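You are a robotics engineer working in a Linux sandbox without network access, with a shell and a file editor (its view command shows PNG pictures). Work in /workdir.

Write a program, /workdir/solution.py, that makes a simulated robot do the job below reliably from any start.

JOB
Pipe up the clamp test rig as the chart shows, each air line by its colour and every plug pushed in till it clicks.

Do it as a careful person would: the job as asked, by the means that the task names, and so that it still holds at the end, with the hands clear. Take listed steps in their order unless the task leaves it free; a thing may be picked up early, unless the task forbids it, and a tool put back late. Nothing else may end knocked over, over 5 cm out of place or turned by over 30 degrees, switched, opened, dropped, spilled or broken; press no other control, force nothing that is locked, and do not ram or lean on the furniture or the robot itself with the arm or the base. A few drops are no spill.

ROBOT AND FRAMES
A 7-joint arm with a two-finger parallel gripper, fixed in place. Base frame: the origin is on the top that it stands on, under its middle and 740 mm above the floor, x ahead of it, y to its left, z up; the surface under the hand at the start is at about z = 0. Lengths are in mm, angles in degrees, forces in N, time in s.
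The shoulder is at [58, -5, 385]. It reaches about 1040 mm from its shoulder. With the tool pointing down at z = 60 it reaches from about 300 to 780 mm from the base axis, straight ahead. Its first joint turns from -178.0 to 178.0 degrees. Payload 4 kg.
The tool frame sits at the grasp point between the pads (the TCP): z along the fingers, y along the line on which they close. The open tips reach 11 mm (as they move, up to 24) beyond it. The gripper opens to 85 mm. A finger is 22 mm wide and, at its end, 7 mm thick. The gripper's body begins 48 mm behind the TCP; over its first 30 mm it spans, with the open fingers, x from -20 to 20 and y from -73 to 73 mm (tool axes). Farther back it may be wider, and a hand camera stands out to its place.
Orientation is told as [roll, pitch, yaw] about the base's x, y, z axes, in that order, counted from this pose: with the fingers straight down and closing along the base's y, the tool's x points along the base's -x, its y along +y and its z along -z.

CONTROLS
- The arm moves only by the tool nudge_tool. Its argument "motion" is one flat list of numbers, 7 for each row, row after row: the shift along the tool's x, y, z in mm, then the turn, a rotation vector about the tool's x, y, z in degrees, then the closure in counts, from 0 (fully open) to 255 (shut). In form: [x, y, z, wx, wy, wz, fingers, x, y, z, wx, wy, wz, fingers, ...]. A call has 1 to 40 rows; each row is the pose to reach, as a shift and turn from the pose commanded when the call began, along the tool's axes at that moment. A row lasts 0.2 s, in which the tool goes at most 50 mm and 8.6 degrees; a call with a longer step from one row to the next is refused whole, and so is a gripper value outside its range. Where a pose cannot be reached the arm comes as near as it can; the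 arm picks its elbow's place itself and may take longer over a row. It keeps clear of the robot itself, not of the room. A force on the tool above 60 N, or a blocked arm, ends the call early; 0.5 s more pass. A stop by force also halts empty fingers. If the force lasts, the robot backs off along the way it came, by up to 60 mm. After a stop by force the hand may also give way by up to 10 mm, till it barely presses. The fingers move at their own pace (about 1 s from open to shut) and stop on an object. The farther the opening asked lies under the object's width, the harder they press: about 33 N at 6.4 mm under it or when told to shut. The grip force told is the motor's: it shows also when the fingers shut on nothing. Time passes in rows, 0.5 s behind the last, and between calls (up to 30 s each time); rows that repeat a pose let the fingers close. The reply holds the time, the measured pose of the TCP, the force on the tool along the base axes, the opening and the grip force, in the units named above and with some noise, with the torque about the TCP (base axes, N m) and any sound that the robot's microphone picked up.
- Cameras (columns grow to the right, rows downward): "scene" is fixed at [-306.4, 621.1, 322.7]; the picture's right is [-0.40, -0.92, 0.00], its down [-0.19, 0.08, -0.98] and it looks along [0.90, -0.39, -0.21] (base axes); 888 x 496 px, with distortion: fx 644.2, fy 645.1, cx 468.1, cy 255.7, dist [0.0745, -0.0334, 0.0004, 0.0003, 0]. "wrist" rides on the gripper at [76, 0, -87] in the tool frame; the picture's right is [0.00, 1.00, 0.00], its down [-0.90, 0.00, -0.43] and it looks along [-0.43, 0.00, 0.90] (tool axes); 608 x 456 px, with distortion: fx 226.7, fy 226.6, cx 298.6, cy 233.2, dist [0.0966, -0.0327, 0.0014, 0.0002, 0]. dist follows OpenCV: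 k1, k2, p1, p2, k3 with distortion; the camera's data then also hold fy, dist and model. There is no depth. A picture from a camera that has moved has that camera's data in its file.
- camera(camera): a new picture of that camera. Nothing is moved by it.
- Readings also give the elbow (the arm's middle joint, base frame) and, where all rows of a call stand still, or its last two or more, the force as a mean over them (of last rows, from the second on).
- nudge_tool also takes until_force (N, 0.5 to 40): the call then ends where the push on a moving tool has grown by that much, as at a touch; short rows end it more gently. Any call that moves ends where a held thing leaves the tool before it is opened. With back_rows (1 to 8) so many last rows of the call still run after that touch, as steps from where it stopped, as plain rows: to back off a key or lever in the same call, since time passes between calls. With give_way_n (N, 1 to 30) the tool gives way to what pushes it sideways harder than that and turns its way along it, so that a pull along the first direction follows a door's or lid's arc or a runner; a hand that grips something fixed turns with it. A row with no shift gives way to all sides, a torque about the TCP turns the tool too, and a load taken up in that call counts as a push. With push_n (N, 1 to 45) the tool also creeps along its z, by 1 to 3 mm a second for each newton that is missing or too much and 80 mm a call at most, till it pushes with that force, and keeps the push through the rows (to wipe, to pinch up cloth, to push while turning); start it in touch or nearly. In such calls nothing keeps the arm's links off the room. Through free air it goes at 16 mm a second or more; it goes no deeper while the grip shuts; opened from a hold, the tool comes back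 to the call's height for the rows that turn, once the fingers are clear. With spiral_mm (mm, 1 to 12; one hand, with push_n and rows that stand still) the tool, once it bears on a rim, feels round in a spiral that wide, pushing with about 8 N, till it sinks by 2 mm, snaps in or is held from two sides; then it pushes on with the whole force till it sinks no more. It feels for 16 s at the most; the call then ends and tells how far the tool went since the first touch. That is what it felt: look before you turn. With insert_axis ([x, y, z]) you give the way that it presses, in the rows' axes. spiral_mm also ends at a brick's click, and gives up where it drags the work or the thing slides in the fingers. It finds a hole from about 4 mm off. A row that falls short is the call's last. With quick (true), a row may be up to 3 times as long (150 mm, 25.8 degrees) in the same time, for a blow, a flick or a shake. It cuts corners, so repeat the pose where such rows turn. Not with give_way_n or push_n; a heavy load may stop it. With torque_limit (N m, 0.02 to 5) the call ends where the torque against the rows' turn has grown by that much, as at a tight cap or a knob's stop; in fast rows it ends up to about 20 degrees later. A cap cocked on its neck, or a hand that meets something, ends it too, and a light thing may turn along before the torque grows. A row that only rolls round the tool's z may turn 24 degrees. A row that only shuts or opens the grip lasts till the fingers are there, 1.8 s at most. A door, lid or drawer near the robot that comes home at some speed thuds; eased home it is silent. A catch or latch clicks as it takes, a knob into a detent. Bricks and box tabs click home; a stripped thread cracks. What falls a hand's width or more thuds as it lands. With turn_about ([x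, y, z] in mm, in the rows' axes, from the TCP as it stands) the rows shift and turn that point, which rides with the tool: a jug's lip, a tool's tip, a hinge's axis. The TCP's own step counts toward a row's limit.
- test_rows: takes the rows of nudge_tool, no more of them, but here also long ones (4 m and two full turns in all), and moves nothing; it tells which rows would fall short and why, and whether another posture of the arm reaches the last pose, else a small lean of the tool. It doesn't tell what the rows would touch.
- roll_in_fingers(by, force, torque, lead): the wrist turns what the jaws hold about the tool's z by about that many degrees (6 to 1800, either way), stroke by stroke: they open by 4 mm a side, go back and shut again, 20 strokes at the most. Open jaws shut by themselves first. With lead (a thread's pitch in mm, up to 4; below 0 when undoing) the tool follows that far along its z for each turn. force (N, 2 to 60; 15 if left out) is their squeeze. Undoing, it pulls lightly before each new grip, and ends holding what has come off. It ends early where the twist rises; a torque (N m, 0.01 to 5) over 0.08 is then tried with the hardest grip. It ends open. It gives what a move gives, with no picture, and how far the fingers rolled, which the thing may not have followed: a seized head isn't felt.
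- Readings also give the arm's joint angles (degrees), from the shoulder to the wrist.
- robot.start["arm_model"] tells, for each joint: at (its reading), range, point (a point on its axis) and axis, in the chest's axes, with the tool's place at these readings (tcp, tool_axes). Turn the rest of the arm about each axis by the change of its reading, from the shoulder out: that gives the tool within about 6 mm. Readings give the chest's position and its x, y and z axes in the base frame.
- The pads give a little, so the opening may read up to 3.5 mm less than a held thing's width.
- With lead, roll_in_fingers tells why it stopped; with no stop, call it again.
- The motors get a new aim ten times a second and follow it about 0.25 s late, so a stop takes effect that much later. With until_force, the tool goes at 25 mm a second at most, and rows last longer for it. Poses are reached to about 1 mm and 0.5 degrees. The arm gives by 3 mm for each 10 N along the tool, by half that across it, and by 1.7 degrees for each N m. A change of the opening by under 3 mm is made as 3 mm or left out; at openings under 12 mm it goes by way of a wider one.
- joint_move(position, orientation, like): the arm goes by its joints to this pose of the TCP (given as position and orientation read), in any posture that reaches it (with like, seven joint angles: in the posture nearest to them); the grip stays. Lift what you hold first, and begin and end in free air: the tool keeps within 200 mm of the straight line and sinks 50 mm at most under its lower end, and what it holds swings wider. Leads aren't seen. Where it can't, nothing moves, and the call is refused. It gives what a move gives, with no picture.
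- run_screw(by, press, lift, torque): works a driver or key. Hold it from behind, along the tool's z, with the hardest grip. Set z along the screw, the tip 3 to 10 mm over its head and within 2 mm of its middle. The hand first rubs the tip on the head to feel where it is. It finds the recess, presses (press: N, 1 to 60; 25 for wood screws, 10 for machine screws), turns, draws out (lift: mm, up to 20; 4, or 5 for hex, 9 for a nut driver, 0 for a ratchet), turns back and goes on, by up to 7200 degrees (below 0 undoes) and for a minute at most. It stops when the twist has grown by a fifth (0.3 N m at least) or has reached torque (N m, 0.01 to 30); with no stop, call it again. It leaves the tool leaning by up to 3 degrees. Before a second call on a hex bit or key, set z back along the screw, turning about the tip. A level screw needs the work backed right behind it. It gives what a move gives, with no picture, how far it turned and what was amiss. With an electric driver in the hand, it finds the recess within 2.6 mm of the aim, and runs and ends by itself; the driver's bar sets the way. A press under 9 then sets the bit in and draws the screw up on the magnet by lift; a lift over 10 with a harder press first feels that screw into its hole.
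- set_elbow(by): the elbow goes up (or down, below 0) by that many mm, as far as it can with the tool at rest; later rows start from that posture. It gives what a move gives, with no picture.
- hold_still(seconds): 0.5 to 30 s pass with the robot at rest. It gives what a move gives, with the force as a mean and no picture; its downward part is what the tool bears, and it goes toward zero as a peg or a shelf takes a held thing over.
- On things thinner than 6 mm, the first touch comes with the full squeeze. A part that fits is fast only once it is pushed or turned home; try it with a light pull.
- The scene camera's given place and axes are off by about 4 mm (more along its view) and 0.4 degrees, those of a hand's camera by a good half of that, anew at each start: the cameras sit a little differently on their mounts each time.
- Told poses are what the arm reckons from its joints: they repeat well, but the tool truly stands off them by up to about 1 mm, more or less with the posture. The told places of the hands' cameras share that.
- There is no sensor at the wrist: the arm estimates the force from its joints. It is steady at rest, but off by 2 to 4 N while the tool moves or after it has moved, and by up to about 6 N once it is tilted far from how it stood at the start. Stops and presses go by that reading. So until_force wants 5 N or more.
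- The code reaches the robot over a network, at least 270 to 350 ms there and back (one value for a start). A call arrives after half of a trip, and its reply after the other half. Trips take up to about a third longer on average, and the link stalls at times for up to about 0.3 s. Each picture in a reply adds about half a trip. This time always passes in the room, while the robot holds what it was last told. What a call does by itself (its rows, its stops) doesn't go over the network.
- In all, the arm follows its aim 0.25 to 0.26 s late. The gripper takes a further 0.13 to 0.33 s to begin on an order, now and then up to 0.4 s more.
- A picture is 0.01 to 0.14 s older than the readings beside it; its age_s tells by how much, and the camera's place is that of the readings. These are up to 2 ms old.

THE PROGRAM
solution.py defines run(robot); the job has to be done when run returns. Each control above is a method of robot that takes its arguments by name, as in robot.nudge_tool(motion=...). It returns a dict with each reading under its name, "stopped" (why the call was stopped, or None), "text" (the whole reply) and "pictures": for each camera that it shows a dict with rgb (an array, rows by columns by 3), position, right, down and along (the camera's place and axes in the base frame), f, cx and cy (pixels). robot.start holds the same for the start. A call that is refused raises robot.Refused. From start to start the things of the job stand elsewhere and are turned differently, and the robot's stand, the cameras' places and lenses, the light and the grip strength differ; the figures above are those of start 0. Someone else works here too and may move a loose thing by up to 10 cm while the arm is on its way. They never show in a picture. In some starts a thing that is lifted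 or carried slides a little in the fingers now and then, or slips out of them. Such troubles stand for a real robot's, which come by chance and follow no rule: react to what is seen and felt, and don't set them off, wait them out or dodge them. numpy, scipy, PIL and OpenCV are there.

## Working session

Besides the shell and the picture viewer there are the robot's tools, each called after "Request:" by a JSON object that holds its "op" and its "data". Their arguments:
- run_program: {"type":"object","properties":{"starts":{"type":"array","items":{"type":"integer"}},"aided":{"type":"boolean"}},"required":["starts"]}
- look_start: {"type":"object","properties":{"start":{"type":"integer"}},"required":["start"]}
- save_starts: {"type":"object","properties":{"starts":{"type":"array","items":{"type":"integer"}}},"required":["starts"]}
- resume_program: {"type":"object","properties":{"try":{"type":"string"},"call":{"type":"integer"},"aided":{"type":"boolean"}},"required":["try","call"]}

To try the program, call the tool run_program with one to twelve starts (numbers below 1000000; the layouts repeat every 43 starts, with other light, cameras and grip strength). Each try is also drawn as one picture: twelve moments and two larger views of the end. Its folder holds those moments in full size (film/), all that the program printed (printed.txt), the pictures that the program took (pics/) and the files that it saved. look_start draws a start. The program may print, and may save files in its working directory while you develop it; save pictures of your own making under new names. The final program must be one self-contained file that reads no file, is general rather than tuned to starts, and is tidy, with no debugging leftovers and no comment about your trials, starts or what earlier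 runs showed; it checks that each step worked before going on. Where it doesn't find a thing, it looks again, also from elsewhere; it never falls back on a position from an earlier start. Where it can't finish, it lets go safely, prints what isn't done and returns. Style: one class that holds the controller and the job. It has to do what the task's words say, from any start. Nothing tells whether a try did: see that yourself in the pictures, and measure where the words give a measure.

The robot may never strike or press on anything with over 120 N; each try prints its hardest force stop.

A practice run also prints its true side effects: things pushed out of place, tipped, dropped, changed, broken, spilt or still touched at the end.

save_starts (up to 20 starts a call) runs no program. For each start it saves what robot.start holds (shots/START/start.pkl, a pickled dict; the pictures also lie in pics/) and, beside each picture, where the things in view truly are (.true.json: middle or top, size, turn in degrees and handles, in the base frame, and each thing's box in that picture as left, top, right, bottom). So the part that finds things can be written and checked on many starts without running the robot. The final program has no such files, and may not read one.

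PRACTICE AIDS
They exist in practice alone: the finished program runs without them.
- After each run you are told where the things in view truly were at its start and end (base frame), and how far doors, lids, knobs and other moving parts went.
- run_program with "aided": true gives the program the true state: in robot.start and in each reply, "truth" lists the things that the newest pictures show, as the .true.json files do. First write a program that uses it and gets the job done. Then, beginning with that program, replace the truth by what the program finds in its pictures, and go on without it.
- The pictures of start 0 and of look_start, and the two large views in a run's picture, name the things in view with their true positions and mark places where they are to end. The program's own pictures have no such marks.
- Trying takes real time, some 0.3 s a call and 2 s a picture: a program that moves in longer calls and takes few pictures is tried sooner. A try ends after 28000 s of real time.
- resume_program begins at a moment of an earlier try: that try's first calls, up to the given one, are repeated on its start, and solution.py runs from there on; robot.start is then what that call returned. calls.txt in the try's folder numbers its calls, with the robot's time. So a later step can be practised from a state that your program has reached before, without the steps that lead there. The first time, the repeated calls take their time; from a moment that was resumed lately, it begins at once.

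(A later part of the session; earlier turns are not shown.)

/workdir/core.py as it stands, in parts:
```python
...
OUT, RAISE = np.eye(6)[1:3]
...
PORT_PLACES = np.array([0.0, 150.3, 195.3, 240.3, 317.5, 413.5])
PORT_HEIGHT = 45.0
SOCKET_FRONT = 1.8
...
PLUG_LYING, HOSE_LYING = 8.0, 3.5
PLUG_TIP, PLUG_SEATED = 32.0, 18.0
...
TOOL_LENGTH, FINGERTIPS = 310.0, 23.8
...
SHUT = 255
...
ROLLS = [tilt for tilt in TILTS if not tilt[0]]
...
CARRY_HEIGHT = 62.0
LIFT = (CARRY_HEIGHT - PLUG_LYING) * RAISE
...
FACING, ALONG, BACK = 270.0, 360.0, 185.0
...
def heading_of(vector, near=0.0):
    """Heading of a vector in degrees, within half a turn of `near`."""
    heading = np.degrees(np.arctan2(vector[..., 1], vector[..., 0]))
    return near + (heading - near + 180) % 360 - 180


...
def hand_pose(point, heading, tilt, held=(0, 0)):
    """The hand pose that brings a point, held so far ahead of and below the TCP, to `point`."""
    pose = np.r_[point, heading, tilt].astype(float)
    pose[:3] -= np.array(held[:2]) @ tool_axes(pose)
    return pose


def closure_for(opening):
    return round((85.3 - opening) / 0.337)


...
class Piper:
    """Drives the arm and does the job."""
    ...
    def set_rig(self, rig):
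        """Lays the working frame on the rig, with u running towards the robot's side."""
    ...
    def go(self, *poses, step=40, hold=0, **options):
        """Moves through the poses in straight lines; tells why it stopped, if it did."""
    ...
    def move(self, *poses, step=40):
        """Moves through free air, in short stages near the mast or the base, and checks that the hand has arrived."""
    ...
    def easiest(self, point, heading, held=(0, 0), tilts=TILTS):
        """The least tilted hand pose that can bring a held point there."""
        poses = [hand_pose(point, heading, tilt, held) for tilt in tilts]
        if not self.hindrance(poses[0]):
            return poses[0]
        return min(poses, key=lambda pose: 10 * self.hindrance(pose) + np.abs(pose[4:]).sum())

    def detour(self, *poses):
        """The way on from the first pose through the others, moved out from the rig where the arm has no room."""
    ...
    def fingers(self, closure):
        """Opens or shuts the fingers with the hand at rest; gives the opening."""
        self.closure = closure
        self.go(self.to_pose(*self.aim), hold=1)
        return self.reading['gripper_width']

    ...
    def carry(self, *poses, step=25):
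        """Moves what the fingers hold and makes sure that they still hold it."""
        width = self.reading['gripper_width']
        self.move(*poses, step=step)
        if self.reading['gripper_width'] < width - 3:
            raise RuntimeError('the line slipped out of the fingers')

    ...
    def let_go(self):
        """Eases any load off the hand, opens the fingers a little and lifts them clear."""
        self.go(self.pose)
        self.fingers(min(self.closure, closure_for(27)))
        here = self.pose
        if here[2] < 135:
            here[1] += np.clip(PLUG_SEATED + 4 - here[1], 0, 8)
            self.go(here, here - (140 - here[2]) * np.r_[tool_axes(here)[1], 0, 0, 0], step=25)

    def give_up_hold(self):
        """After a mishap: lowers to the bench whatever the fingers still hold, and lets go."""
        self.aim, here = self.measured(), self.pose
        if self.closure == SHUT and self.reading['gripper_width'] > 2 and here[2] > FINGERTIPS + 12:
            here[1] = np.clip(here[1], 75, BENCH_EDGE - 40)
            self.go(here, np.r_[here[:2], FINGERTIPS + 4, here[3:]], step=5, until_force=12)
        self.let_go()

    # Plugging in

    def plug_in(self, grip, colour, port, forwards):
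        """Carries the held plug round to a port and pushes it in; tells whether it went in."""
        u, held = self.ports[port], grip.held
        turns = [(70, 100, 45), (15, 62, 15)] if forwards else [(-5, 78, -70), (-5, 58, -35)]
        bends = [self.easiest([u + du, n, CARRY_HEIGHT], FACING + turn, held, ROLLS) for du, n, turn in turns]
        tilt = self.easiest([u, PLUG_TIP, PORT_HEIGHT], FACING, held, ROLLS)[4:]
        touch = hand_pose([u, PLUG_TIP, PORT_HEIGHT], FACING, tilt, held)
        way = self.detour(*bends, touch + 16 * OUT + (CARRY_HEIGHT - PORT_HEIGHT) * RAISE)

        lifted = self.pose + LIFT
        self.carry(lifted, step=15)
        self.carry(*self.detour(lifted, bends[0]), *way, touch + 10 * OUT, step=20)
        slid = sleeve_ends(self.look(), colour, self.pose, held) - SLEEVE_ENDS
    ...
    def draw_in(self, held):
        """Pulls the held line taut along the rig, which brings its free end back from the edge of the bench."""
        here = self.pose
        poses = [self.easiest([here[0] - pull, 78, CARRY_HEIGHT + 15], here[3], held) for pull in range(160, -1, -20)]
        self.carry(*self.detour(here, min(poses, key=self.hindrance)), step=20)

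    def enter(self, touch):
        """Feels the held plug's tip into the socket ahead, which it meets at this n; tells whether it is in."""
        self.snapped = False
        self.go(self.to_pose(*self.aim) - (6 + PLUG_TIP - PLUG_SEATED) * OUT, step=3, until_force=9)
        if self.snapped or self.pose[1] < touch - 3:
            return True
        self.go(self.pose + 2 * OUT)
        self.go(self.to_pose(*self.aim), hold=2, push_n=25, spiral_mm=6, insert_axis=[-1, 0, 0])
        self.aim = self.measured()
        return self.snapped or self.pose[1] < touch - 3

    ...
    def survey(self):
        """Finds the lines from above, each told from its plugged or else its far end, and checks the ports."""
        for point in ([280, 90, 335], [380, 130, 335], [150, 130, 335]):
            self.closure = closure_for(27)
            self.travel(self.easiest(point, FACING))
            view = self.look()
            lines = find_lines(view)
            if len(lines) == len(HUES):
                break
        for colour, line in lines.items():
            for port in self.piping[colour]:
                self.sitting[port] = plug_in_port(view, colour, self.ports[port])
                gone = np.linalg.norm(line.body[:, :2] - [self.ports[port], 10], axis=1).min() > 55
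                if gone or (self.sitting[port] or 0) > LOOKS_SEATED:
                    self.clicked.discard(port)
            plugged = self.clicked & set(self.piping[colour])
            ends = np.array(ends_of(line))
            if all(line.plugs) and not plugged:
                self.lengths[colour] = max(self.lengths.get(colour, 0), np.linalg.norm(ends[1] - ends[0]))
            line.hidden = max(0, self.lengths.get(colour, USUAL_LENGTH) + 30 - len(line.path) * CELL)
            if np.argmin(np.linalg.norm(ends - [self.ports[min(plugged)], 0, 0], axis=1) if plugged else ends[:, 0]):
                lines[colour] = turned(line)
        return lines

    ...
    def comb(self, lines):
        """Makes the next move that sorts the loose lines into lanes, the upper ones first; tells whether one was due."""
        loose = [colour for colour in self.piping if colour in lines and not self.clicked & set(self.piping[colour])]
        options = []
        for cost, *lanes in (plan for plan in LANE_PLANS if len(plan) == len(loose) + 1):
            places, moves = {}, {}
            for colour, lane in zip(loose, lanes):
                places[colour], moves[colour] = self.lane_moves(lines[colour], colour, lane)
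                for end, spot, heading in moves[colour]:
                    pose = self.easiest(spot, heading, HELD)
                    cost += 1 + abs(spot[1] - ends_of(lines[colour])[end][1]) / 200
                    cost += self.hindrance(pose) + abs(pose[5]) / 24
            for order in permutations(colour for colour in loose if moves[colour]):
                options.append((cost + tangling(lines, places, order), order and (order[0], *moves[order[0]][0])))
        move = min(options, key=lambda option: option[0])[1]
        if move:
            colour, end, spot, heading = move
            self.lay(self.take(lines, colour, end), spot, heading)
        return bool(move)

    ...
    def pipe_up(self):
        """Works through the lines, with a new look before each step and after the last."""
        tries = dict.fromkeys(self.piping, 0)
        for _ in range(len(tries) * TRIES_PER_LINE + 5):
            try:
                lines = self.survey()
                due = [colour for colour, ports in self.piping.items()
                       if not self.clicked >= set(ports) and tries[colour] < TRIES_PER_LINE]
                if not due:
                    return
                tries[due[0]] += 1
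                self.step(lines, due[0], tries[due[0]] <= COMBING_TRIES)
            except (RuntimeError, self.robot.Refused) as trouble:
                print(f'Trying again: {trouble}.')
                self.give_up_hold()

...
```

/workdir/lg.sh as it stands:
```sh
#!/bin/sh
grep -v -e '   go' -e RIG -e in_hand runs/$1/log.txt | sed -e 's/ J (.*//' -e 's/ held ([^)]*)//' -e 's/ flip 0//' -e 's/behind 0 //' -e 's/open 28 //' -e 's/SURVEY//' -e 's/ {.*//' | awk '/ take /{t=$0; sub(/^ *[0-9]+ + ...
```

```bash
cd /workdir; sed -n 500,695p core.py
```

```text
            self.go(poses[-1], hold=3)
            self.aim = self.measured()
        raise RuntimeError('the hand fell short of its aim')

    def raise_elbow(self):
        """Brings the elbow back up when it has swung far aside, or towards the mast."""
        elbow = heading_of(np.array(self.reading['elbow']) - SHOULDER)
        swing = elbow - self.bearing(self.pose)
        if abs(swing) > 25 or (swing > 4 and elbow > MAST_BEARING - 42):
            self.reading = self.robot.set_elbow(by=200)

    def travel(self, pose, height=150):
        """Goes to a pose over the top of the rig and the air lines."""
        here, above = self.pose, np.array(pose, float)
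        here[2] = max(here[2], height)
        above[2] = max(above[2], height)
        self.move(here, *self.detour(here, above), pose)

    def picture(self, camera='wrist'):
        return self.robot.camera(camera=camera)['pictures'][camera]

    # Finding the rig

    def wide_pictures(self):
        """Pictures in which to look for the rig: those of the start, then new ones with the hand elsewhere."""
        yield from (self.robot.start['pictures'][camera] for camera in ('scene', 'wrist'))
        for point in np.array([[380.0, 0, 400], [330, 220, 400], [330, -220, 400]]):
            self.origin, self.axes, self.shoulder = np.zeros(3), np.eye(3), SHOULDER
            self.move(np.r_[self.pose[:2], point[2], self.pose[3], 0, 0], [*point, self.inwards(point) + 150, 0, 0])
            yield from (self.picture(camera) for camera in ('scene', 'wrist'))

    def find_rig(self):
        """Finds the rig roughly in a wide picture, then exactly by its sockets."""
        for picture in self.wide_pictures():
            guess = guess_rig(view_of(picture))
            try:
                if guess is not None and self.measure_rig(guess):
                    return
            except RuntimeError as trouble:
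                print(f'Looking again: {trouble}.')
        raise RuntimeError('the rig was not found')

    def measure_rig(self, rig):
        """Looks at the sockets from several sides, which also calibrates the hand camera."""
        self.set_rig(rig)
        above = np.array([205, 90, 340, FACING, 0, 0])
        if self.shoulder[1] > 0 or self.overreach(above):
            return False
        self.travel(above, height=340)
        sightings, slack = [], 48
        for pose in ([205, 90, 210, FACING, 20, 0], [310, 70, 140, FACING - 40, 20, 0],
                     [170, 70, 140, FACING + 40, 20, 0], [330, 50, 115, FACING, 20, 0],
                     [110, 50, 115, FACING, 20, 0]):
            self.move(pose)
            picture = self.picture()
            found = find_sockets(view_of(picture, self.fix), rig, slack)
            if not sightings and len(found) < 4:
                return False
            sightings.append((picture, found))
            rig, self.fix, miss = fit_rig(sightings, rig)
            self.set_rig(rig)
            slack = 8
        return miss < 0.8 and sum(len(found) for _, found in sightings) >= 12

    def look(self):
        """A picture from the hand, placed in the working frame and sorted by colour."""
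        view = view_of(self.picture(), self.fix)
        view.place, view.axes = self.axes @ (view.place - self.origin), view.axes @ self.axes.T
        if self.bench is None:
            u, n = np.meshgrid(np.arange(0.0, 420, 4), np.arange(20.0, 200, 4))
            self.bench = np.median(chroma(sample(view, view.rgb, np.dstack([u, n, 0 * u]))), axis=(0, 1))[1:]
        view.bench, view.masks = self.bench, colour_masks(view.rgb, self.bench)
        return view

    # What the arm can do

    def wrist(self, pose):
        """Where the wrist is at a pose, from the shoulder and along the base's axes."""
        return (pose[:3] - TOOL_LENGTH * tool_axes(pose)[1] - self.shoulder) @ self.axes

    def bearing(self, pose):
        return heading_of(self.wrist(pose))

    def overreach(self, pose):
        """By how much a pose is beyond what the arm can do, or too near the mast on its stand."""
        stretch = np.linalg.norm(self.wrist(pose))
        excess = [275 - stretch, stretch - 705, abs(pose[3] - self.inwards(pose)) - 160,
                  3 * (self.bearing(pose) - (MAST_BEARING - 32))]
        return np.clip(excess, 0, None).sum()

    def crowding(self, pose):
        """By how much the hand comes too near the rig or the robot's stand at a pose."""
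        ahead, down = tool_axes(pose)
        points = pose[:3] + HAND @ np.array([ahead, np.cross(ahead, down), down])
        return max(0, 5 - box_gap(points, self.boxes)) + max(0, 10 - box_gap(self.origin + points @ self.axes, STAND_BOX))

    def hindrance(self, pose):
        return self.overreach(pose) + self.crowding(pose)

    def easiest(self, point, heading, held=(0, 0), tilts=TILTS):
        """The least tilted hand pose that can bring a held point there."""
        poses = [hand_pose(point, heading, tilt, held) for tilt in tilts]
        if not self.hindrance(poses[0]):
            return poses[0]
        return min(poses, key=lambda pose: 10 * self.hindrance(pose) + np.abs(pose[4:]).sum())

    def detour(self, *poses):
        """The way on from the first pose through the others, moved out from the rig where the arm has no room."""
        way = []
        for start, goal in zip(poses, poses[1:]):
            count = int(np.linalg.norm(self.wrist(goal) - self.wrist(start)) / 70) + 2
            for pose in np.linspace(start, goal, count)[1:-1]:
                way.append(min((pose + out * OUT for out in range(0, 81, 10)),
                               key=lambda moved: self.hindrance(moved) + moved[1] / 5))
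            way.append(goal)
        return way

    # Taking hold and letting go

    def fingers(self, closure):
        """Opens or shuts the fingers with the hand at rest; gives the opening."""
        self.closure = closure
        self.go(self.to_pose(*self.aim), hold=1)
        return self.reading['gripper_width']

    def settle(self, pose):
        """Takes out what is left of the hand's error at a pose in free air."""
        miss = pose - self.pose
        if np.linalg.norm(miss[:3]) > 0.7:
            self.go(self.to_pose(*self.aim) + np.r_[miss[:3], 0, 0, 0])

    def grip_at(self, point, heading, behind, opening, flipped):
        """The least tilted grip that takes a plug or hose off the bench at this point; or None."""
        turn = heading_of(unit(heading + flipped), self.inwards(point))
        for tilt in LEANS if behind else TILTS:
            lean, roll = np.radians(np.abs(tilt))
            depth = (point[2] - 0.8 - (opening / 2 + 7) * np.sin(roll) - 11 * np.sin(lean)) / np.cos(roll)
            pose = hand_pose(point, turn, tilt, (0, FINGERTIPS - depth))
            if not self.hindrance(pose):
                return SimpleNamespace(pose=pose, point=point, heading=heading, held=(0, FINGERTIPS - depth),
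                                       behind=behind, opening=opening, flipped=flipped)
        return None

    def best_grip(self, holds, others):
        """The best grip at one of these holds, or None. A square one holds the plug fit to be plugged in."""
        best = None
        for point, heading, behind in holds:
            for opening, flipped in ((15, 0), (15, 180)) if behind else ((28, 0), (22, 0), (28, 180), (22, 180)):
                clear = strip_gap(others, point, heading, 11, 11, opening / 2 + 7) > 1.5
                cost = (30 + 0.4 * behind if behind else 28 - opening) + 120 * (not clear) + flipped / 9
                cost += 50 * sum(np.linalg.norm(point[:2] - miss[:2]) < 12 for miss in self.misses)
                grip = (not best or cost < best.cost) and self.grip_at(point, heading, behind, opening, flipped)
                if grip:
                    grip.cost = cost + 2 * np.abs(grip.pose[4:]).sum()
                    grip.square = (clear and not (behind or flipped or grip.pose[4:].any())
                                   and strip_gap(others, point, heading, 25, PLUG_TIP, 5) > 0)
                    best = grip if not best or grip.cost < best.cost else best
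        return best

    def take(self, lines, colour, end):
        """Takes hold of a line by or near one of its ends, after a close look at the place."""
        plugged = [np.array([self.ports[port], 0, 0]) for port in self.clicked & set(self.piping[colour])]
        holds = [hold for hold in holds_on(turned(lines[colour]) if end else lines[colour])
                 if all(np.linalg.norm(hold[0] - port) > 165 for port in plugged) or not hold[2]]
        plan = self.best_grip(holds, bodies(lines, colour))
        if not plan:
            raise RuntimeError(f'there is no way to take hold of the {colour} line')
        self.closure = closure_for(plan.opening)
        over = plan.point + 20 * unit(plan.pose[3])
        self.travel(self.easiest(np.r_[over[:2], 135], plan.pose[3]))

        close = find_lines(self.look())
        ways = [close[colour], turned(close[colour])] if colour in close else []
        holds = [(point, heading, behind and max(plan.behind + (plan.point - point) @ unit(plan.heading), 20))
                 for way in ways for point, heading, behind in holds_on(way)
                 if np.linalg.norm(point - plan.point) < 60 and unit(heading) @ unit(plan.heading) > 0.5]
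        grip = self.best_grip(holds, np.vstack([bodies(close, colour), bodies(lines, colour)]))
        if not grip or grip.cost > plan.cost + 60:
            self.misses.append(plan.point)
            raise RuntimeError(f'the {colour} line does not lie as it seemed')
        self.grasp(grip)
        return grip

    def grasp(self, grip):
        """Brings the open fingers down round a plug or hose and shuts them on it."""
        self.misses.append(grip.point)
        self.closure = closure_for(grip.opening)
        down = np.r_[tool_axes(grip.pose)[1], 0, 0, 0]
        self.move(grip.pose - 105 * down, grip.pose - 22 * down)
        self.settle(grip.pose - 22 * down)
        self.go(grip.pose, step=5, until_force=10)
        short = self.pose[2] - grip.pose[2]
        if short > (3 if grip.behind else 8):
            raise RuntimeError('the fingers came down on something')
        width = self.fingers(SHUT)
        if not (2 < width < 11 if grip.behind else 11 < width < 21):
```

```bash
cd /workdir; ./lg.sh 017_start115 | head -40; grep -n -i thud runs/017_start115/log.txt | head; ls runs/017_start115; sed -n 225,262p runs/017_start115/calls.txt | cut -c1-200
```

```text
  28 PIPING
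  31 #0 b (-2 90 180) (353 80 358) | r (120 215 144) (446 80 348) | y<r (3 144 179) (390 155 1)
        take red 1 (447 80 25 348 0 0) square w 17.6 -> lay (563 222) 360
  68 #1 b (-2 90 180) (354 80 358) | r (207 200 187) (563 223 1) | y (4 144 179) (391 155 1)
        take red 0 (206 201 25 188 0 0) square w 17.2 -> lay (202 222) 185
  93 #2 b (-2 90 180) (354 80 358) | r (203 223 185) (558 224 359) | y (4 144 179) (391 155 1)
        take yellow 1 (390 155 25 361 0 0) square w 17.6 -> lay (647 180) 360
 130 #3 b (-2 90 179) (354 80 358) | r (202 223 185) (558 224 359) | y (261 163 184) (647 181 2)
        take yellow 0 (262 163 25 184 0 0) square w 17.6 -> lay (256 180) 185
 157 #4 b (-2 90 180) (354 80 359) | r (202 223 185) (558 224 358) | y (256 181 185) (641 181 359)
        take blue 0 (-3 90 25 179 0 0) square w 17.6 185  PLUG blue 0 False NOCLICK
 -> lay (-93 75) 185
 200 #5 b (-99 76 188) (250 148 15) | r (202 223 185) (558 224 359) | y (155 156 180) (541 179 5)
        take blue 1 (218 139 25 379 0 0) behind 32 open 15 ROUGH w 4.8 -> lay (401 120) 360
 230 #6 b (48 112 187) (404 121 357) | r (202 223 185) (558 224 359) | y (156 156 181) (542 179 5)
        take yellow 1 (543 179 25 365 0 0) square w 17.6 -> lay (647 76) 360
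 271 #7 b (47 112 187) (403 121 357) | r (202 222 186) (558 224 359) | y (273 155 172) (649 76 353)
        take yellow 0 (273 155 25 172 0 0) square w 17.6 -> lay (258 76) 185
 297 #8 b (48 112 187) (404 121 357) | r (202 223 185) (558 224 358) | y (259 78 186) (644 79 357)
        take blue 0 (47 112 25 187 0 0) square w 17.6 329  PLUG blue 0 True CLICK
 332 #9 b (-27 6 268) (264 177 360) | r (202 223 185) (558 224 359) | y (258 78 186) (644 79 358)
        take blue 1 (264 177 25 359 0 0) square w 17.6 354  PLUG blue 1 False NOCLICK
 -> lay (271 142) 352
 368 #10 b (-27 6 268) (270 143 352) | r (202 222 185) (558 224 359) | y (258 78 186) (643 79 357)
        take blue 1 (270 143 25 352 0 0) square w 17.6 398  PLUG blue 1 True CLICK
 400 #11 b (-27 6 269) (138 5 270) | r (202 223 185) (558 224 358) | y (258 78 186) (644 79 357)
        take red 0 (202 223 25 186 0 0) square w 17.6 428  PLUG red 2 False NOCLICK
 -> lay (87 205) 185
 451 #12 b (-14 2 270) (151 1 270) | y (258 78 186) (643 79 358)
 451  TROUBLE the red line was not found
 465 #13 b (-14 2 269) (151 1 271) | y (259 78 187) (644 79 357)
 465  TROUBLE the red line was not found
 478 #14 b (-14 2 269) (151 1 270) | y (259 78 187) (644 79 358)
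 478  TROUBLE the red line was not found
 492 #15 b (-13 2 269) (151 1 270) | y (259 78 186) (643 79 357)
 492  TROUBLE the red line was not found
 506 #16 b (-13 2 270) (151 1 269) | y (259 77 187) (643 79 358)
 506  TROUBLE the red line was not found
 519 #17 b (-13 1 270) (151 1 270) | y (259 77 187) (644 79 358)
 519  TROUBLE the red line was not found
57: 439    go (89.4 210.9 140.0 184.3 0.3 -0.9)  -> (91.1 214.1 141.1 183.9 0.5 -1.1) F (-0 0 1) w 27.2 thud, thud 
calls.txt
film
film.png
log.txt
pics
printed.txt
sheet.png
solution.py
225 397.5 s nudge_tool
226 400.3 s nudge_tool
227 400.6 s camera
228 406.1 s nudge_tool
229 406.5 s camera
230 408.8 s nudge_tool
231 409.8 s nudge_tool
232 411.6 s nudge_tool
233 413.4 s nudge_tool
234 415.2 s nudge_tool
235 420.4 s nudge_tool
236 420.7 s camera
237 422.1 s nudge_tool
238 425.8 s nudge_tool
239 428.4 s nudge_tool
240 429.5 s nudge_tool
241 431.9 s nudge_tool
242 433.6 s nudge_tool
243 434.6 s nudge_tool
244 436.4 s nudge_tool
245 438.7 s nudge_tool
246 442.9 s nudge_tool
247 443.3 s camera
248 445.7 s nudge_tool
249 446.7 s nudge_tool
250 447.0 s camera
251 448.6 s nudge_tool
252 451.2 s nudge_tool
253 451.5 s camera
254 453.4 s nudge_tool
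255 454.7 s nudge_tool
256 456.7 s nudge_tool
257 457.0 s camera
258 459.4 s nudge_tool
259 460.4 s nudge_tool
260 460.8 s camera
261 462.2 s nudge_tool
262 464.9 s nudge_tool
```

```bash
cd /workdir; sed -n 50,60p runs/017_start115/log.txt | cut -c1-220; grep PIPING runs/017_start115/log.txt; grep RIG runs/017_start115/log.txt
cat > dev3.py <<'EOF'


def F(x, d=0): return '(' + ' '.join('%.*f' % (d, v) for v in np.ravel(x)) + ')'
def run(robot):
    p = Piper(robot)
    p.fix = np.array([-0.2827,-0.2077,-4.7644,0.1136,-0.0388,-0.0451]); p.bench = np.array([0.14227,0.01333])
    O = np.array([635.718,299.009,0]); A = np.array([[-0.999998,0.001983,0],[0.001983,0.999998,0],[0,0,1]])
    mid = O + A[0] * PORT_PLACES[-1] / 2 + A[1] * SOCKET_FRONT
    p.set_rig(np.r_[mid[:2], heading_of(A[1]) + 90]); p.closure = SHUT
    ims = []
    def shot(tag):
        r = robot.camera(camera='scene'); ims.append(np.array(r['pictures']['scene']['rgb']))
        cv2.putText(ims[-1], tag, (5, 20), 0, 0.7, (255, 255, 0), 2)
        print(tag, F(p.pose), [F(p.axes @ (np.array(x['centre']) - p.origin)) for x in r.get('truth', []) if x['name'] == 'red air plug'], p.reading.get('heard'))
    held = (0, 17); u = p.ports[2]
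    turns = [(-5, 78, -70), (-5, 58, -35)]
    bends = [p.easiest([u + du, n, CARRY_HEIGHT], FACING + turn, held, ROLLS) for du, n, turn in turns]
    tilt = p.easiest([u, PLUG_TIP, PORT_HEIGHT], FACING, held, ROLLS)[4:]
    touch = hand_pose([u, PLUG_TIP, PORT_HEIGHT], FACING, tilt, held)
    way = p.detour(*bends, touch + 16 * OUT + (CARRY_HEIGHT - PORT_HEIGHT) * RAISE)
    shot('front')
    p.go(p.pose); p.move(*way[::-1], bends[0], step=15); shot('back')
    p.draw_in(held); shot('drawn')
    here = p.pose
    pose = p.easiest(np.r_[87, 205, PLUG_LYING], 185, held); pose[2] = FINGERTIPS + 2
    for k, q in enumerate(p.detour(here, pose + LIFT)):
        p.carry(q); shot('out%d' % k)
    p.carry(pose + 16 * RAISE); p.go(pose, step=5, until_force=10); shot('down')
    p.fingers(closure_for(27)); shot('open')
    p.let_go(); shot('gone')
    ims += [ims[0] * 0] * (-len(ims) % 2)
    cv2.imwrite('replay.png', np.vstack([np.hstack(ims[i:i + 2]) for i in range(0, len(ims), 2)])[..., ::-1])
EOF
cat core.py dev3.py > solution.py
```

```text
 393    go (150.8 17.3 62.9 269.4 -1.7 -0.4)  -> (150.8 17.3 62.9 269.3 -1.7 -0.4) F (1 -3 1) w 17.6  
 398  PLUG blue 1 True CLICK
 400 SURVEY#11 b (-27 6 269) (138 5 270) | r (202 223 185) (558 224 358) | y (258 78 186) (644 79 357) {0: 20.5, 1: 20.0}
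 413  take red 0 (202 223 25 186 0 0) behind 0 open 28 flip 0 square held (0.0 18.0) w 17.6 J (40 76 -38 57 44 59 97)
 420   in_hand (-18.4 -17.5) true (2.3 0.1 0.1) tilt 90 dh -0 w 17.6
 428  PLUG red 2 False NOCLICK
 428  lay (87 205) 185
 439    go (89.4 210.9 140.0 184.3 0.3 -0.9)  -> (91.1 214.1 141.1 183.9 0.5 -1.1) F (-0 0 1) w 27.2 thud, thud 
 451 SURVEY#12 b (-14 2 270) (151 1 270) | y (258 78 186) (643 79 358) {0: 20.75, 1: 20.25}
 451  TROUBLE the red line was not found
 465 SURVEY#13 b (-14 2 269) (151 1 271) | y (259 78 187) (644 79 357) {0: 20.5, 1: 20.0}
  28 PIPING {'blue': [0, 1], 'red': [2, 4], 'yellow': [3, 5]} shoulder (575 -300 385)
  28 RIG {'fix': [-0.2826606320499446, -0.20766932339316707, -4.7644474426839425, 0.11361060473190528, -0.0387630762342994, -0.045058859033768106], 'O': [635.7179043608877, 299.0087488181935, 0.0], 'A': [[-0.9999980339296741, 0.0019829616199913557, 0.0], [0.0019829616199912945, 0.9999980339296741, 0.0], [0.0, 0.0, 1.0]], 'bench': [0.14227056503295898, 0.013333320617675781]}
```

Request:
{"op": "resume_program", "data": {"try": "017_start115", "call": 236, "aided": true}}

```text
start 115: the program ran to its end; ended at 446 s after 19 calls; force stops 0; side effects: al red a on the floor; al red b on the floor; picture: runs/018_start115/film.png
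truly, at the start (base frame, mm): blue air line middle [460.0, 384.0, 4.0]; blue air plug middle [647.0, 389.0, 8.0], turned -88.0 degrees; blue air plug middle [273.0, 379.0, 8.0], turned -88.0 degrees; red air line middle [358.0, 431.0, 6.0]; red air plug middle [522.0, 519.0, 8.0], turned -55.0 degrees; red air plug middle [181.0, 377.0, 8.0], turned -78.0 degrees; yellow air line middle [439.0, 447.0, 4.0]; yellow air plug middle [641.0, 443.0, 8.0], turned -88.0 degrees; yellow air plug middle [237.0, 454.0, 8.0], turned -91.0 degrees; piping chart middle [542.0, 74.0, 133.0], turned 175.0 degrees
truly, at the end (base frame, mm): blue air line middle [566.0, 406.0, 36.0]; blue air plug middle [635.0, 310.0, 45.0], turned -180.0 degrees; blue air plug middle [485.0, 310.0, 45.0], turned -2.0 degrees; red air line middle [617.0, 794.0, -732.0]; red air plug middle [655.0, 977.0, -732.0], turned 173.0 degrees; yellow air line middle [184.0, 382.0, 4.0]; yellow air plug middle [386.0, 376.0, 8.0], turned -95.0 degrees; yellow air plug middle [-18.0, 378.0, 8.0], turned -87.0 degrees; piping chart middle [542.0, 74.0, 133.0], turned 175.0 degrees
front (196 44 63 269 -0 -0) ['(196 35 45)', '(459 225 8)'] None
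back (190 79 79 200 0 0) ['(181 76 60)'] None
drawn (30 78 93 200 -0 0) ['(20 75 75)', '(324 273 -7)'] None
out0 (58 142 86 193 0 0) ['(48 140 67)'] None
out1 (85 205 80 185 -0 -0) ['(75 205 61)'] None
down (85 205 26 185 0 -0) ['(75 205 8)'] None
open (86 205 25 185 -0 -0) ['(81 204 12)'] None
gone (85 204 140 186 0 -0) ['(-18 678 -732)'] thud, thud
```

View /workdir/runs/018_start115/replay.png

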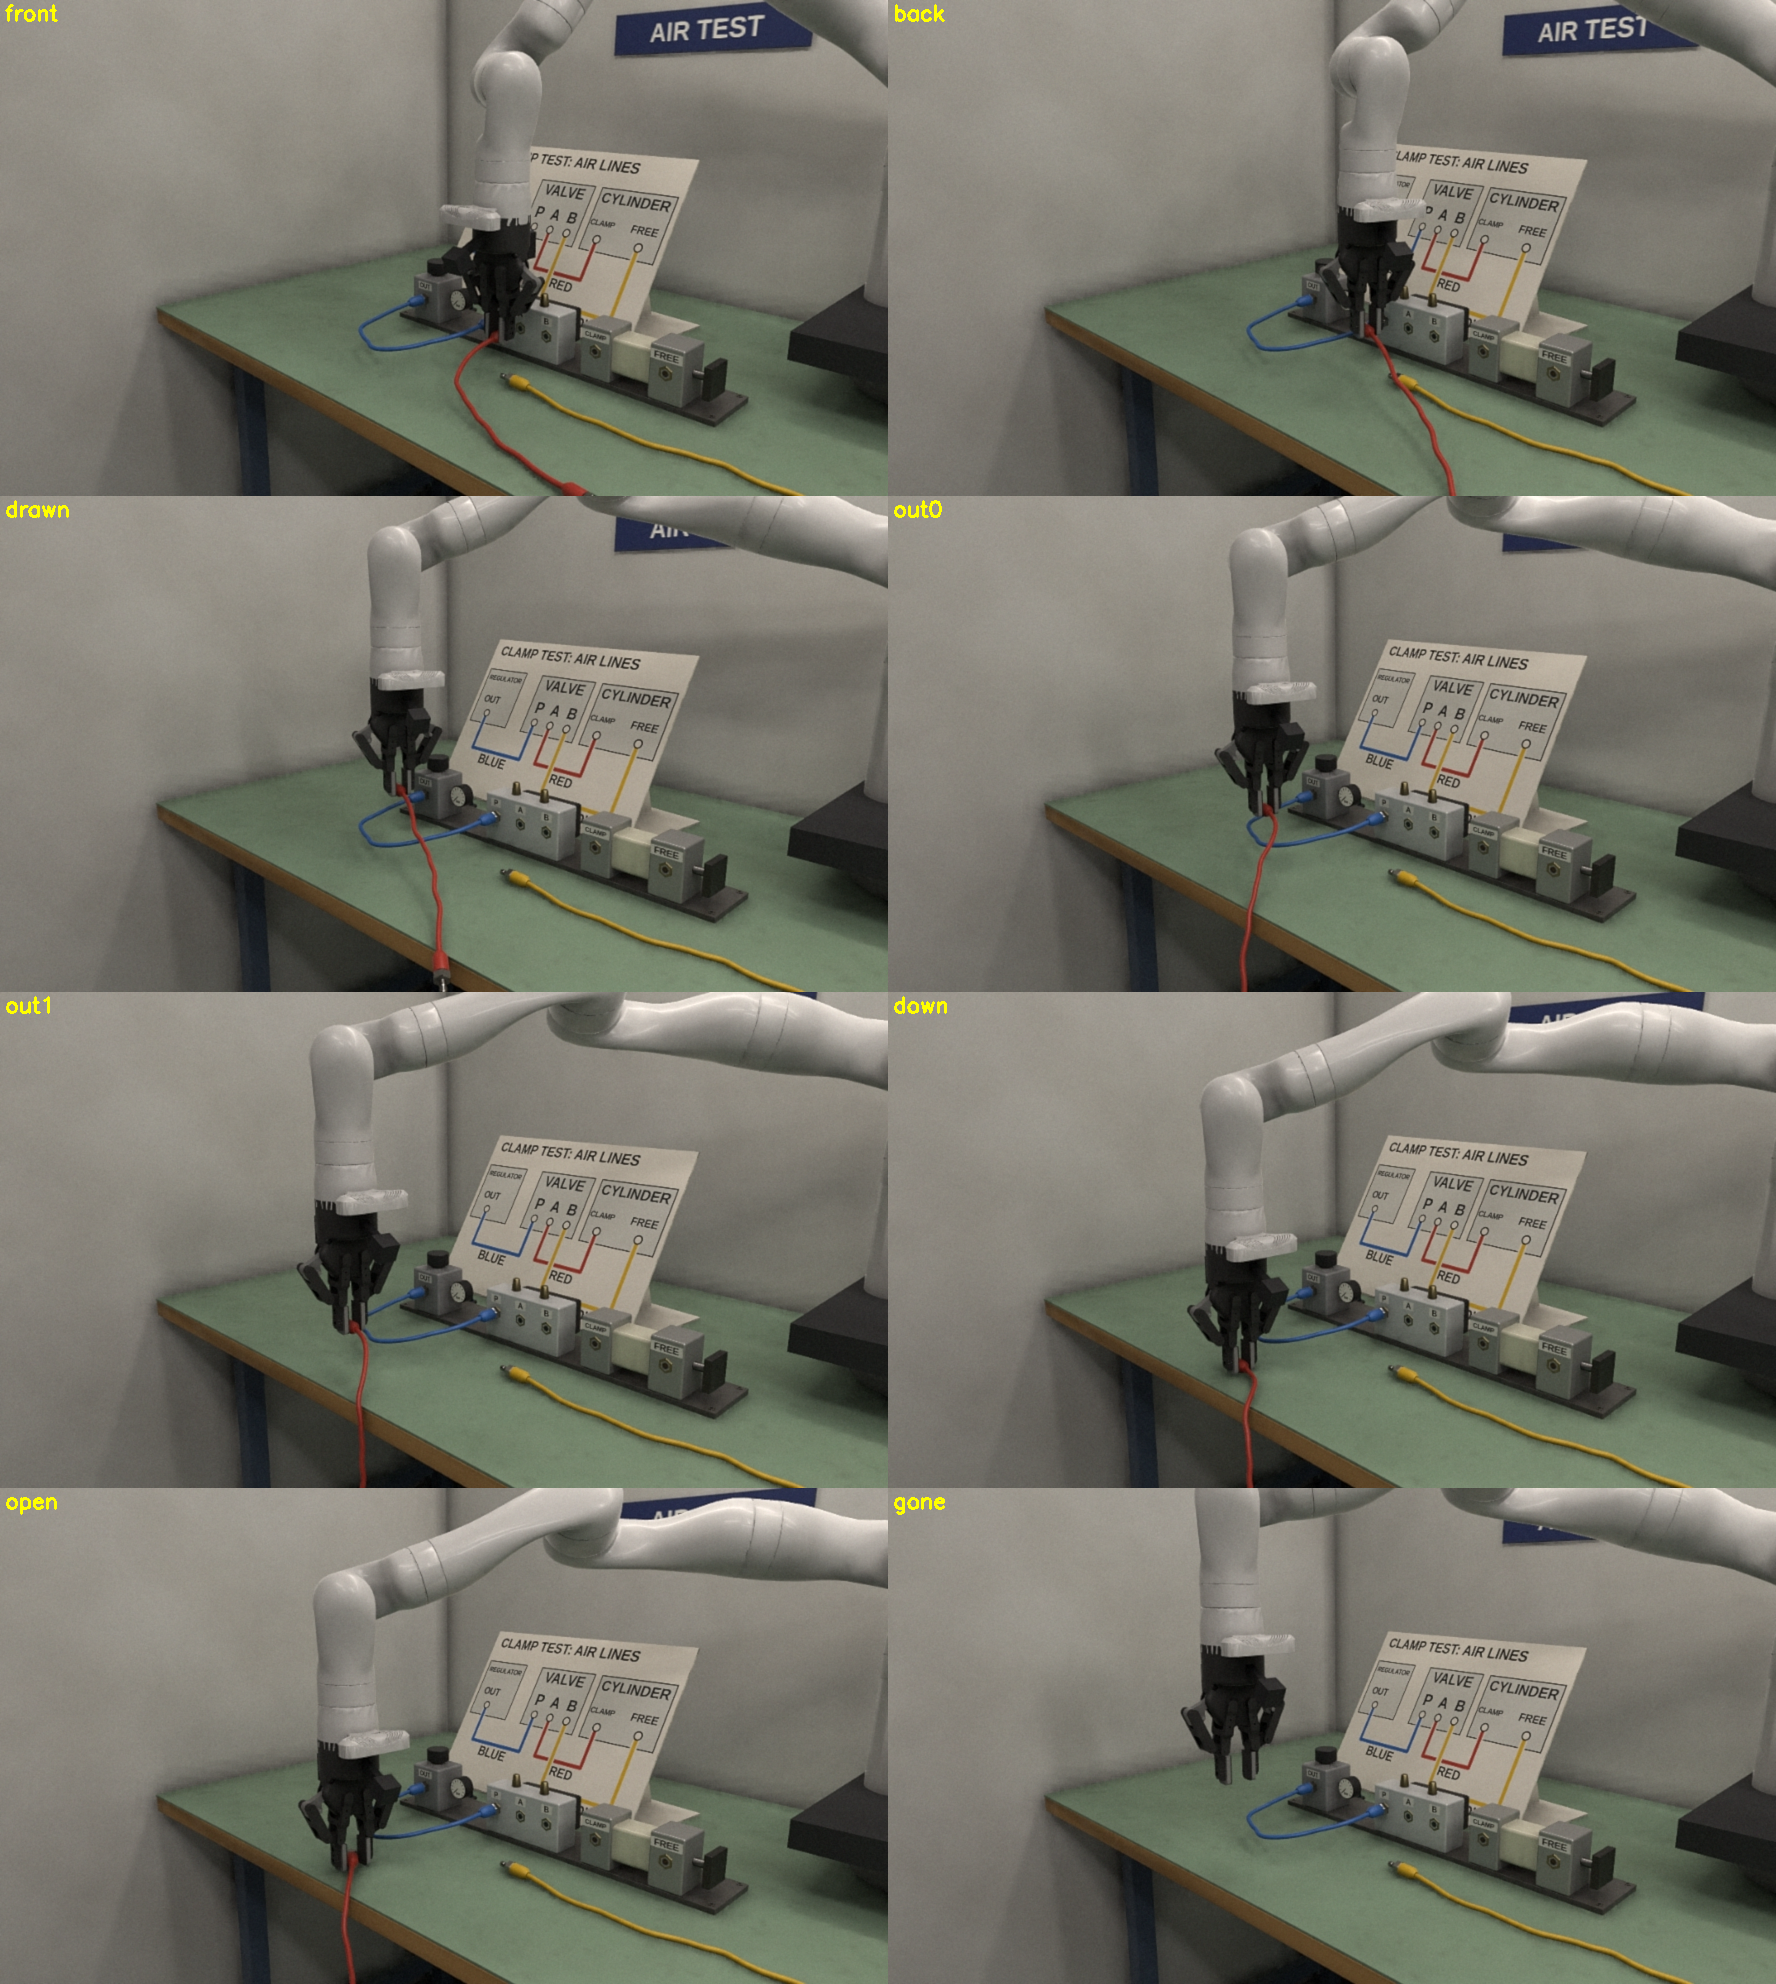

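```bash
cd /workdir; python - <<'EOF'
s = open('core.py').read()
old = s[s.index("        self.go(self.pose)\n        self.move(*way[::-1], bends[0], step=15)"):s.index("    def enter(self, touch):")]
new = '''        self.go(self.pose)
        self.move(way[-1], step=15)
        self.carry(*(self.detour(way[-1], *bends[::-1]) if forwards else self.drawn_back(way[-1], held)), step=15)
        return False

    def drawn_back(self, start, held):
        """A way from a port that keeps the held line taut, so that its free end is not pushed off the bench."""
        poses = [self.easiest([start[0] - pull, 70, CARRY_HEIGHT + 15], FACING - 92, held) for pull in range(160, -1, -20)]
        return self.detour(start, min(poses, key=self.hindrance))

'''
s = s.replace(old, new)
open('core.py', 'w').write(s)
d = open('dev3.py').read()
d = d.replace("""    p.go(p.pose); p.move(*way[::-1], bends[0], step=15); shot('back')
    p.draw_in(held); shot('drawn')
""", """    p.go(p.pose); p.move(way[-1], step=15); shot('back')
    for k, q in enumerate(p.drawn_back(way[-1], held)):
        p.carry(q, step=15); shot('drawn%d' % k)
""")
open('dev3.py', 'w').write(d)
EOF
cat core.py dev3.py > solution.py
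```

```text
(no output)
```

Request:
{"op": "resume_program", "data": {"try": "017_start115", "call": 236, "aided": true}}

```text
start 115: the program ran to its end; ended at 448 s after 25 calls; force stops 0; side effects: none; picture: runs/019_start115/film.png
truly, at the start (base frame, mm): blue air line middle [460.0, 384.0, 4.0]; blue air plug middle [647.0, 389.0, 8.0], turned -88.0 degrees; blue air plug middle [273.0, 379.0, 8.0], turned -88.0 degrees; red air line middle [358.0, 431.0, 6.0]; red air plug middle [522.0, 519.0, 8.0], turned -55.0 degrees; red air plug middle [181.0, 377.0, 8.0], turned -78.0 degrees; yellow air line middle [439.0, 447.0, 4.0]; yellow air plug middle [641.0, 443.0, 8.0], turned -88.0 degrees; yellow air plug middle [237.0, 454.0, 8.0], turned -91.0 degrees; piping chart middle [542.0, 74.0, 133.0], turned 175.0 degrees
truly, at the end (base frame, mm): blue air line middle [566.0, 406.0, 36.0]; blue air plug middle [635.0, 310.0, 45.0], turned -180.0 degrees; blue air plug middle [485.0, 310.0, 45.0], turned -2.0 degrees; red air line middle [374.0, 508.0, 4.0]; red air plug middle [560.0, 504.0, 8.0], turned -95.0 degrees; red air plug middle [187.0, 499.0, 8.0], turned -86.0 degrees; yellow air line middle [184.0, 382.0, 4.0]; yellow air plug middle [386.0, 376.0, 8.0], turned -95.0 degrees; yellow air plug middle [-18.0, 378.0, 8.0], turned -87.0 degrees; piping chart middle [542.0, 74.0, 133.0], turned 175.0 degrees
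front (196 44 63 269 -0 -0) ['(196 35 45)', '(459 225 8)'] None
back (196 49 78 270 0 0) ['(196 39 61)', '(456 227 8)'] None
drawn0 (142 55 83 240 0 0) ['(137 47 65)', '(439 229 8)'] None
drawn1 (88 62 88 209 -0 0) ['(80 58 70)', '(406 221 8)'] None
drawn2 (35 70 93 178 -0 0) ['(25 71 74)', '(362 190 8)'] None
out0 (52 115 88 181 -0 -0) ['(42 116 69)', '(397 197 8)'] None
out1 (70 160 83 183 -0 0) ['(60 160 65)', '(424 199 8)'] None
out2 (86 205 79 185 -0 -0) ['(76 204 60)', '(443 198 8)'] None
down (86 205 26 185 -0 -0) ['(76 205 8)', '(449 199 8)'] None
open (86 205 25 185 -0 -0) ['(76 205 8)', '(449 199 8)'] None
gone (85 205 140 186 -0 -0) ['(76 205 8)', '(449 199 8)'] None
```

```bash
cd /workdir; python - <<'EOF'
s = open('core.py').read()
old = "        self.carry(*(self.detour(way[-1], *bends[::-1]) if forwards else self.drawn_back(way[-1], held)), step=15)\n"
new = """        if self.plugged(colour):
            self.carry(*self.detour(way[-1], *bends[::-1]), step=15)
        else:
            self.draw_back(held)
"""
assert old in s
s = s.replace(old, new)
old = s[s.index("    def drawn_back(self, start, held):"):s.index("    def enter(self, touch):")]
new = '''    def draw_back(self, held):
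        """Turns the held plug away from the rig with a pull on its line, so that the free end stays on the bench."""
        here = self.pose
        poses = [self.easiest([here[0] - pull, 70, CARRY_HEIGHT + 15], FACING - 92, held) for pull in range(160, -1, -20)]
        self.carry(*self.detour(here, min(poses, key=self.hindrance)), step=15)

'''
s = s.replace(old, new)
s = s.replace('''    # Plugging in

''', '''    # Plugging in

    def plugged(self, colour):
        """The ports that a line has clicked into."""
        return self.clicked & set(self.piping[colour])

''')
s = s.replace("for port in self.clicked & set(self.piping[colour])]", "for port in self.plugged(colour)]")
s = s.replace("plugged = self.clicked & set(self.piping[colour])", "plugged = self.plugged(colour)")
s = s.replace("and not self.clicked & set(self.piping[colour])]", "and not self.plugged(colour)]")
s = s.replace("                tries[due[0]] += 1\n", "                tries[due[0]] += 1 if due[0] in lines else 6\n")
open('core.py', 'w').write(s)
EOF
grep -n "set(self.piping\|plugged(" core.py; cat core.py dev.py > solution.py; python -c "import ast;ast.parse(open('/workdir/solution.py').read())"; awk 'length>125' core.py | wc -l; awk '{ if (length>m) m=length } END {print m}' core.py
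```

```text
661:        plugged = [np.array([self.ports[port], 0, 0]) for port in self.plugged(colour)]
749:    def plugged(self, colour):
751:        return self.clicked & set(self.piping[colour])
776:        if self.plugged(colour):
841:            plugged = self.plugged(colour)
872:        loose = [colour for colour in self.piping if colour in lines and not self.plugged(colour)]
893:        plugged = self.plugged(colour)
0
123
```

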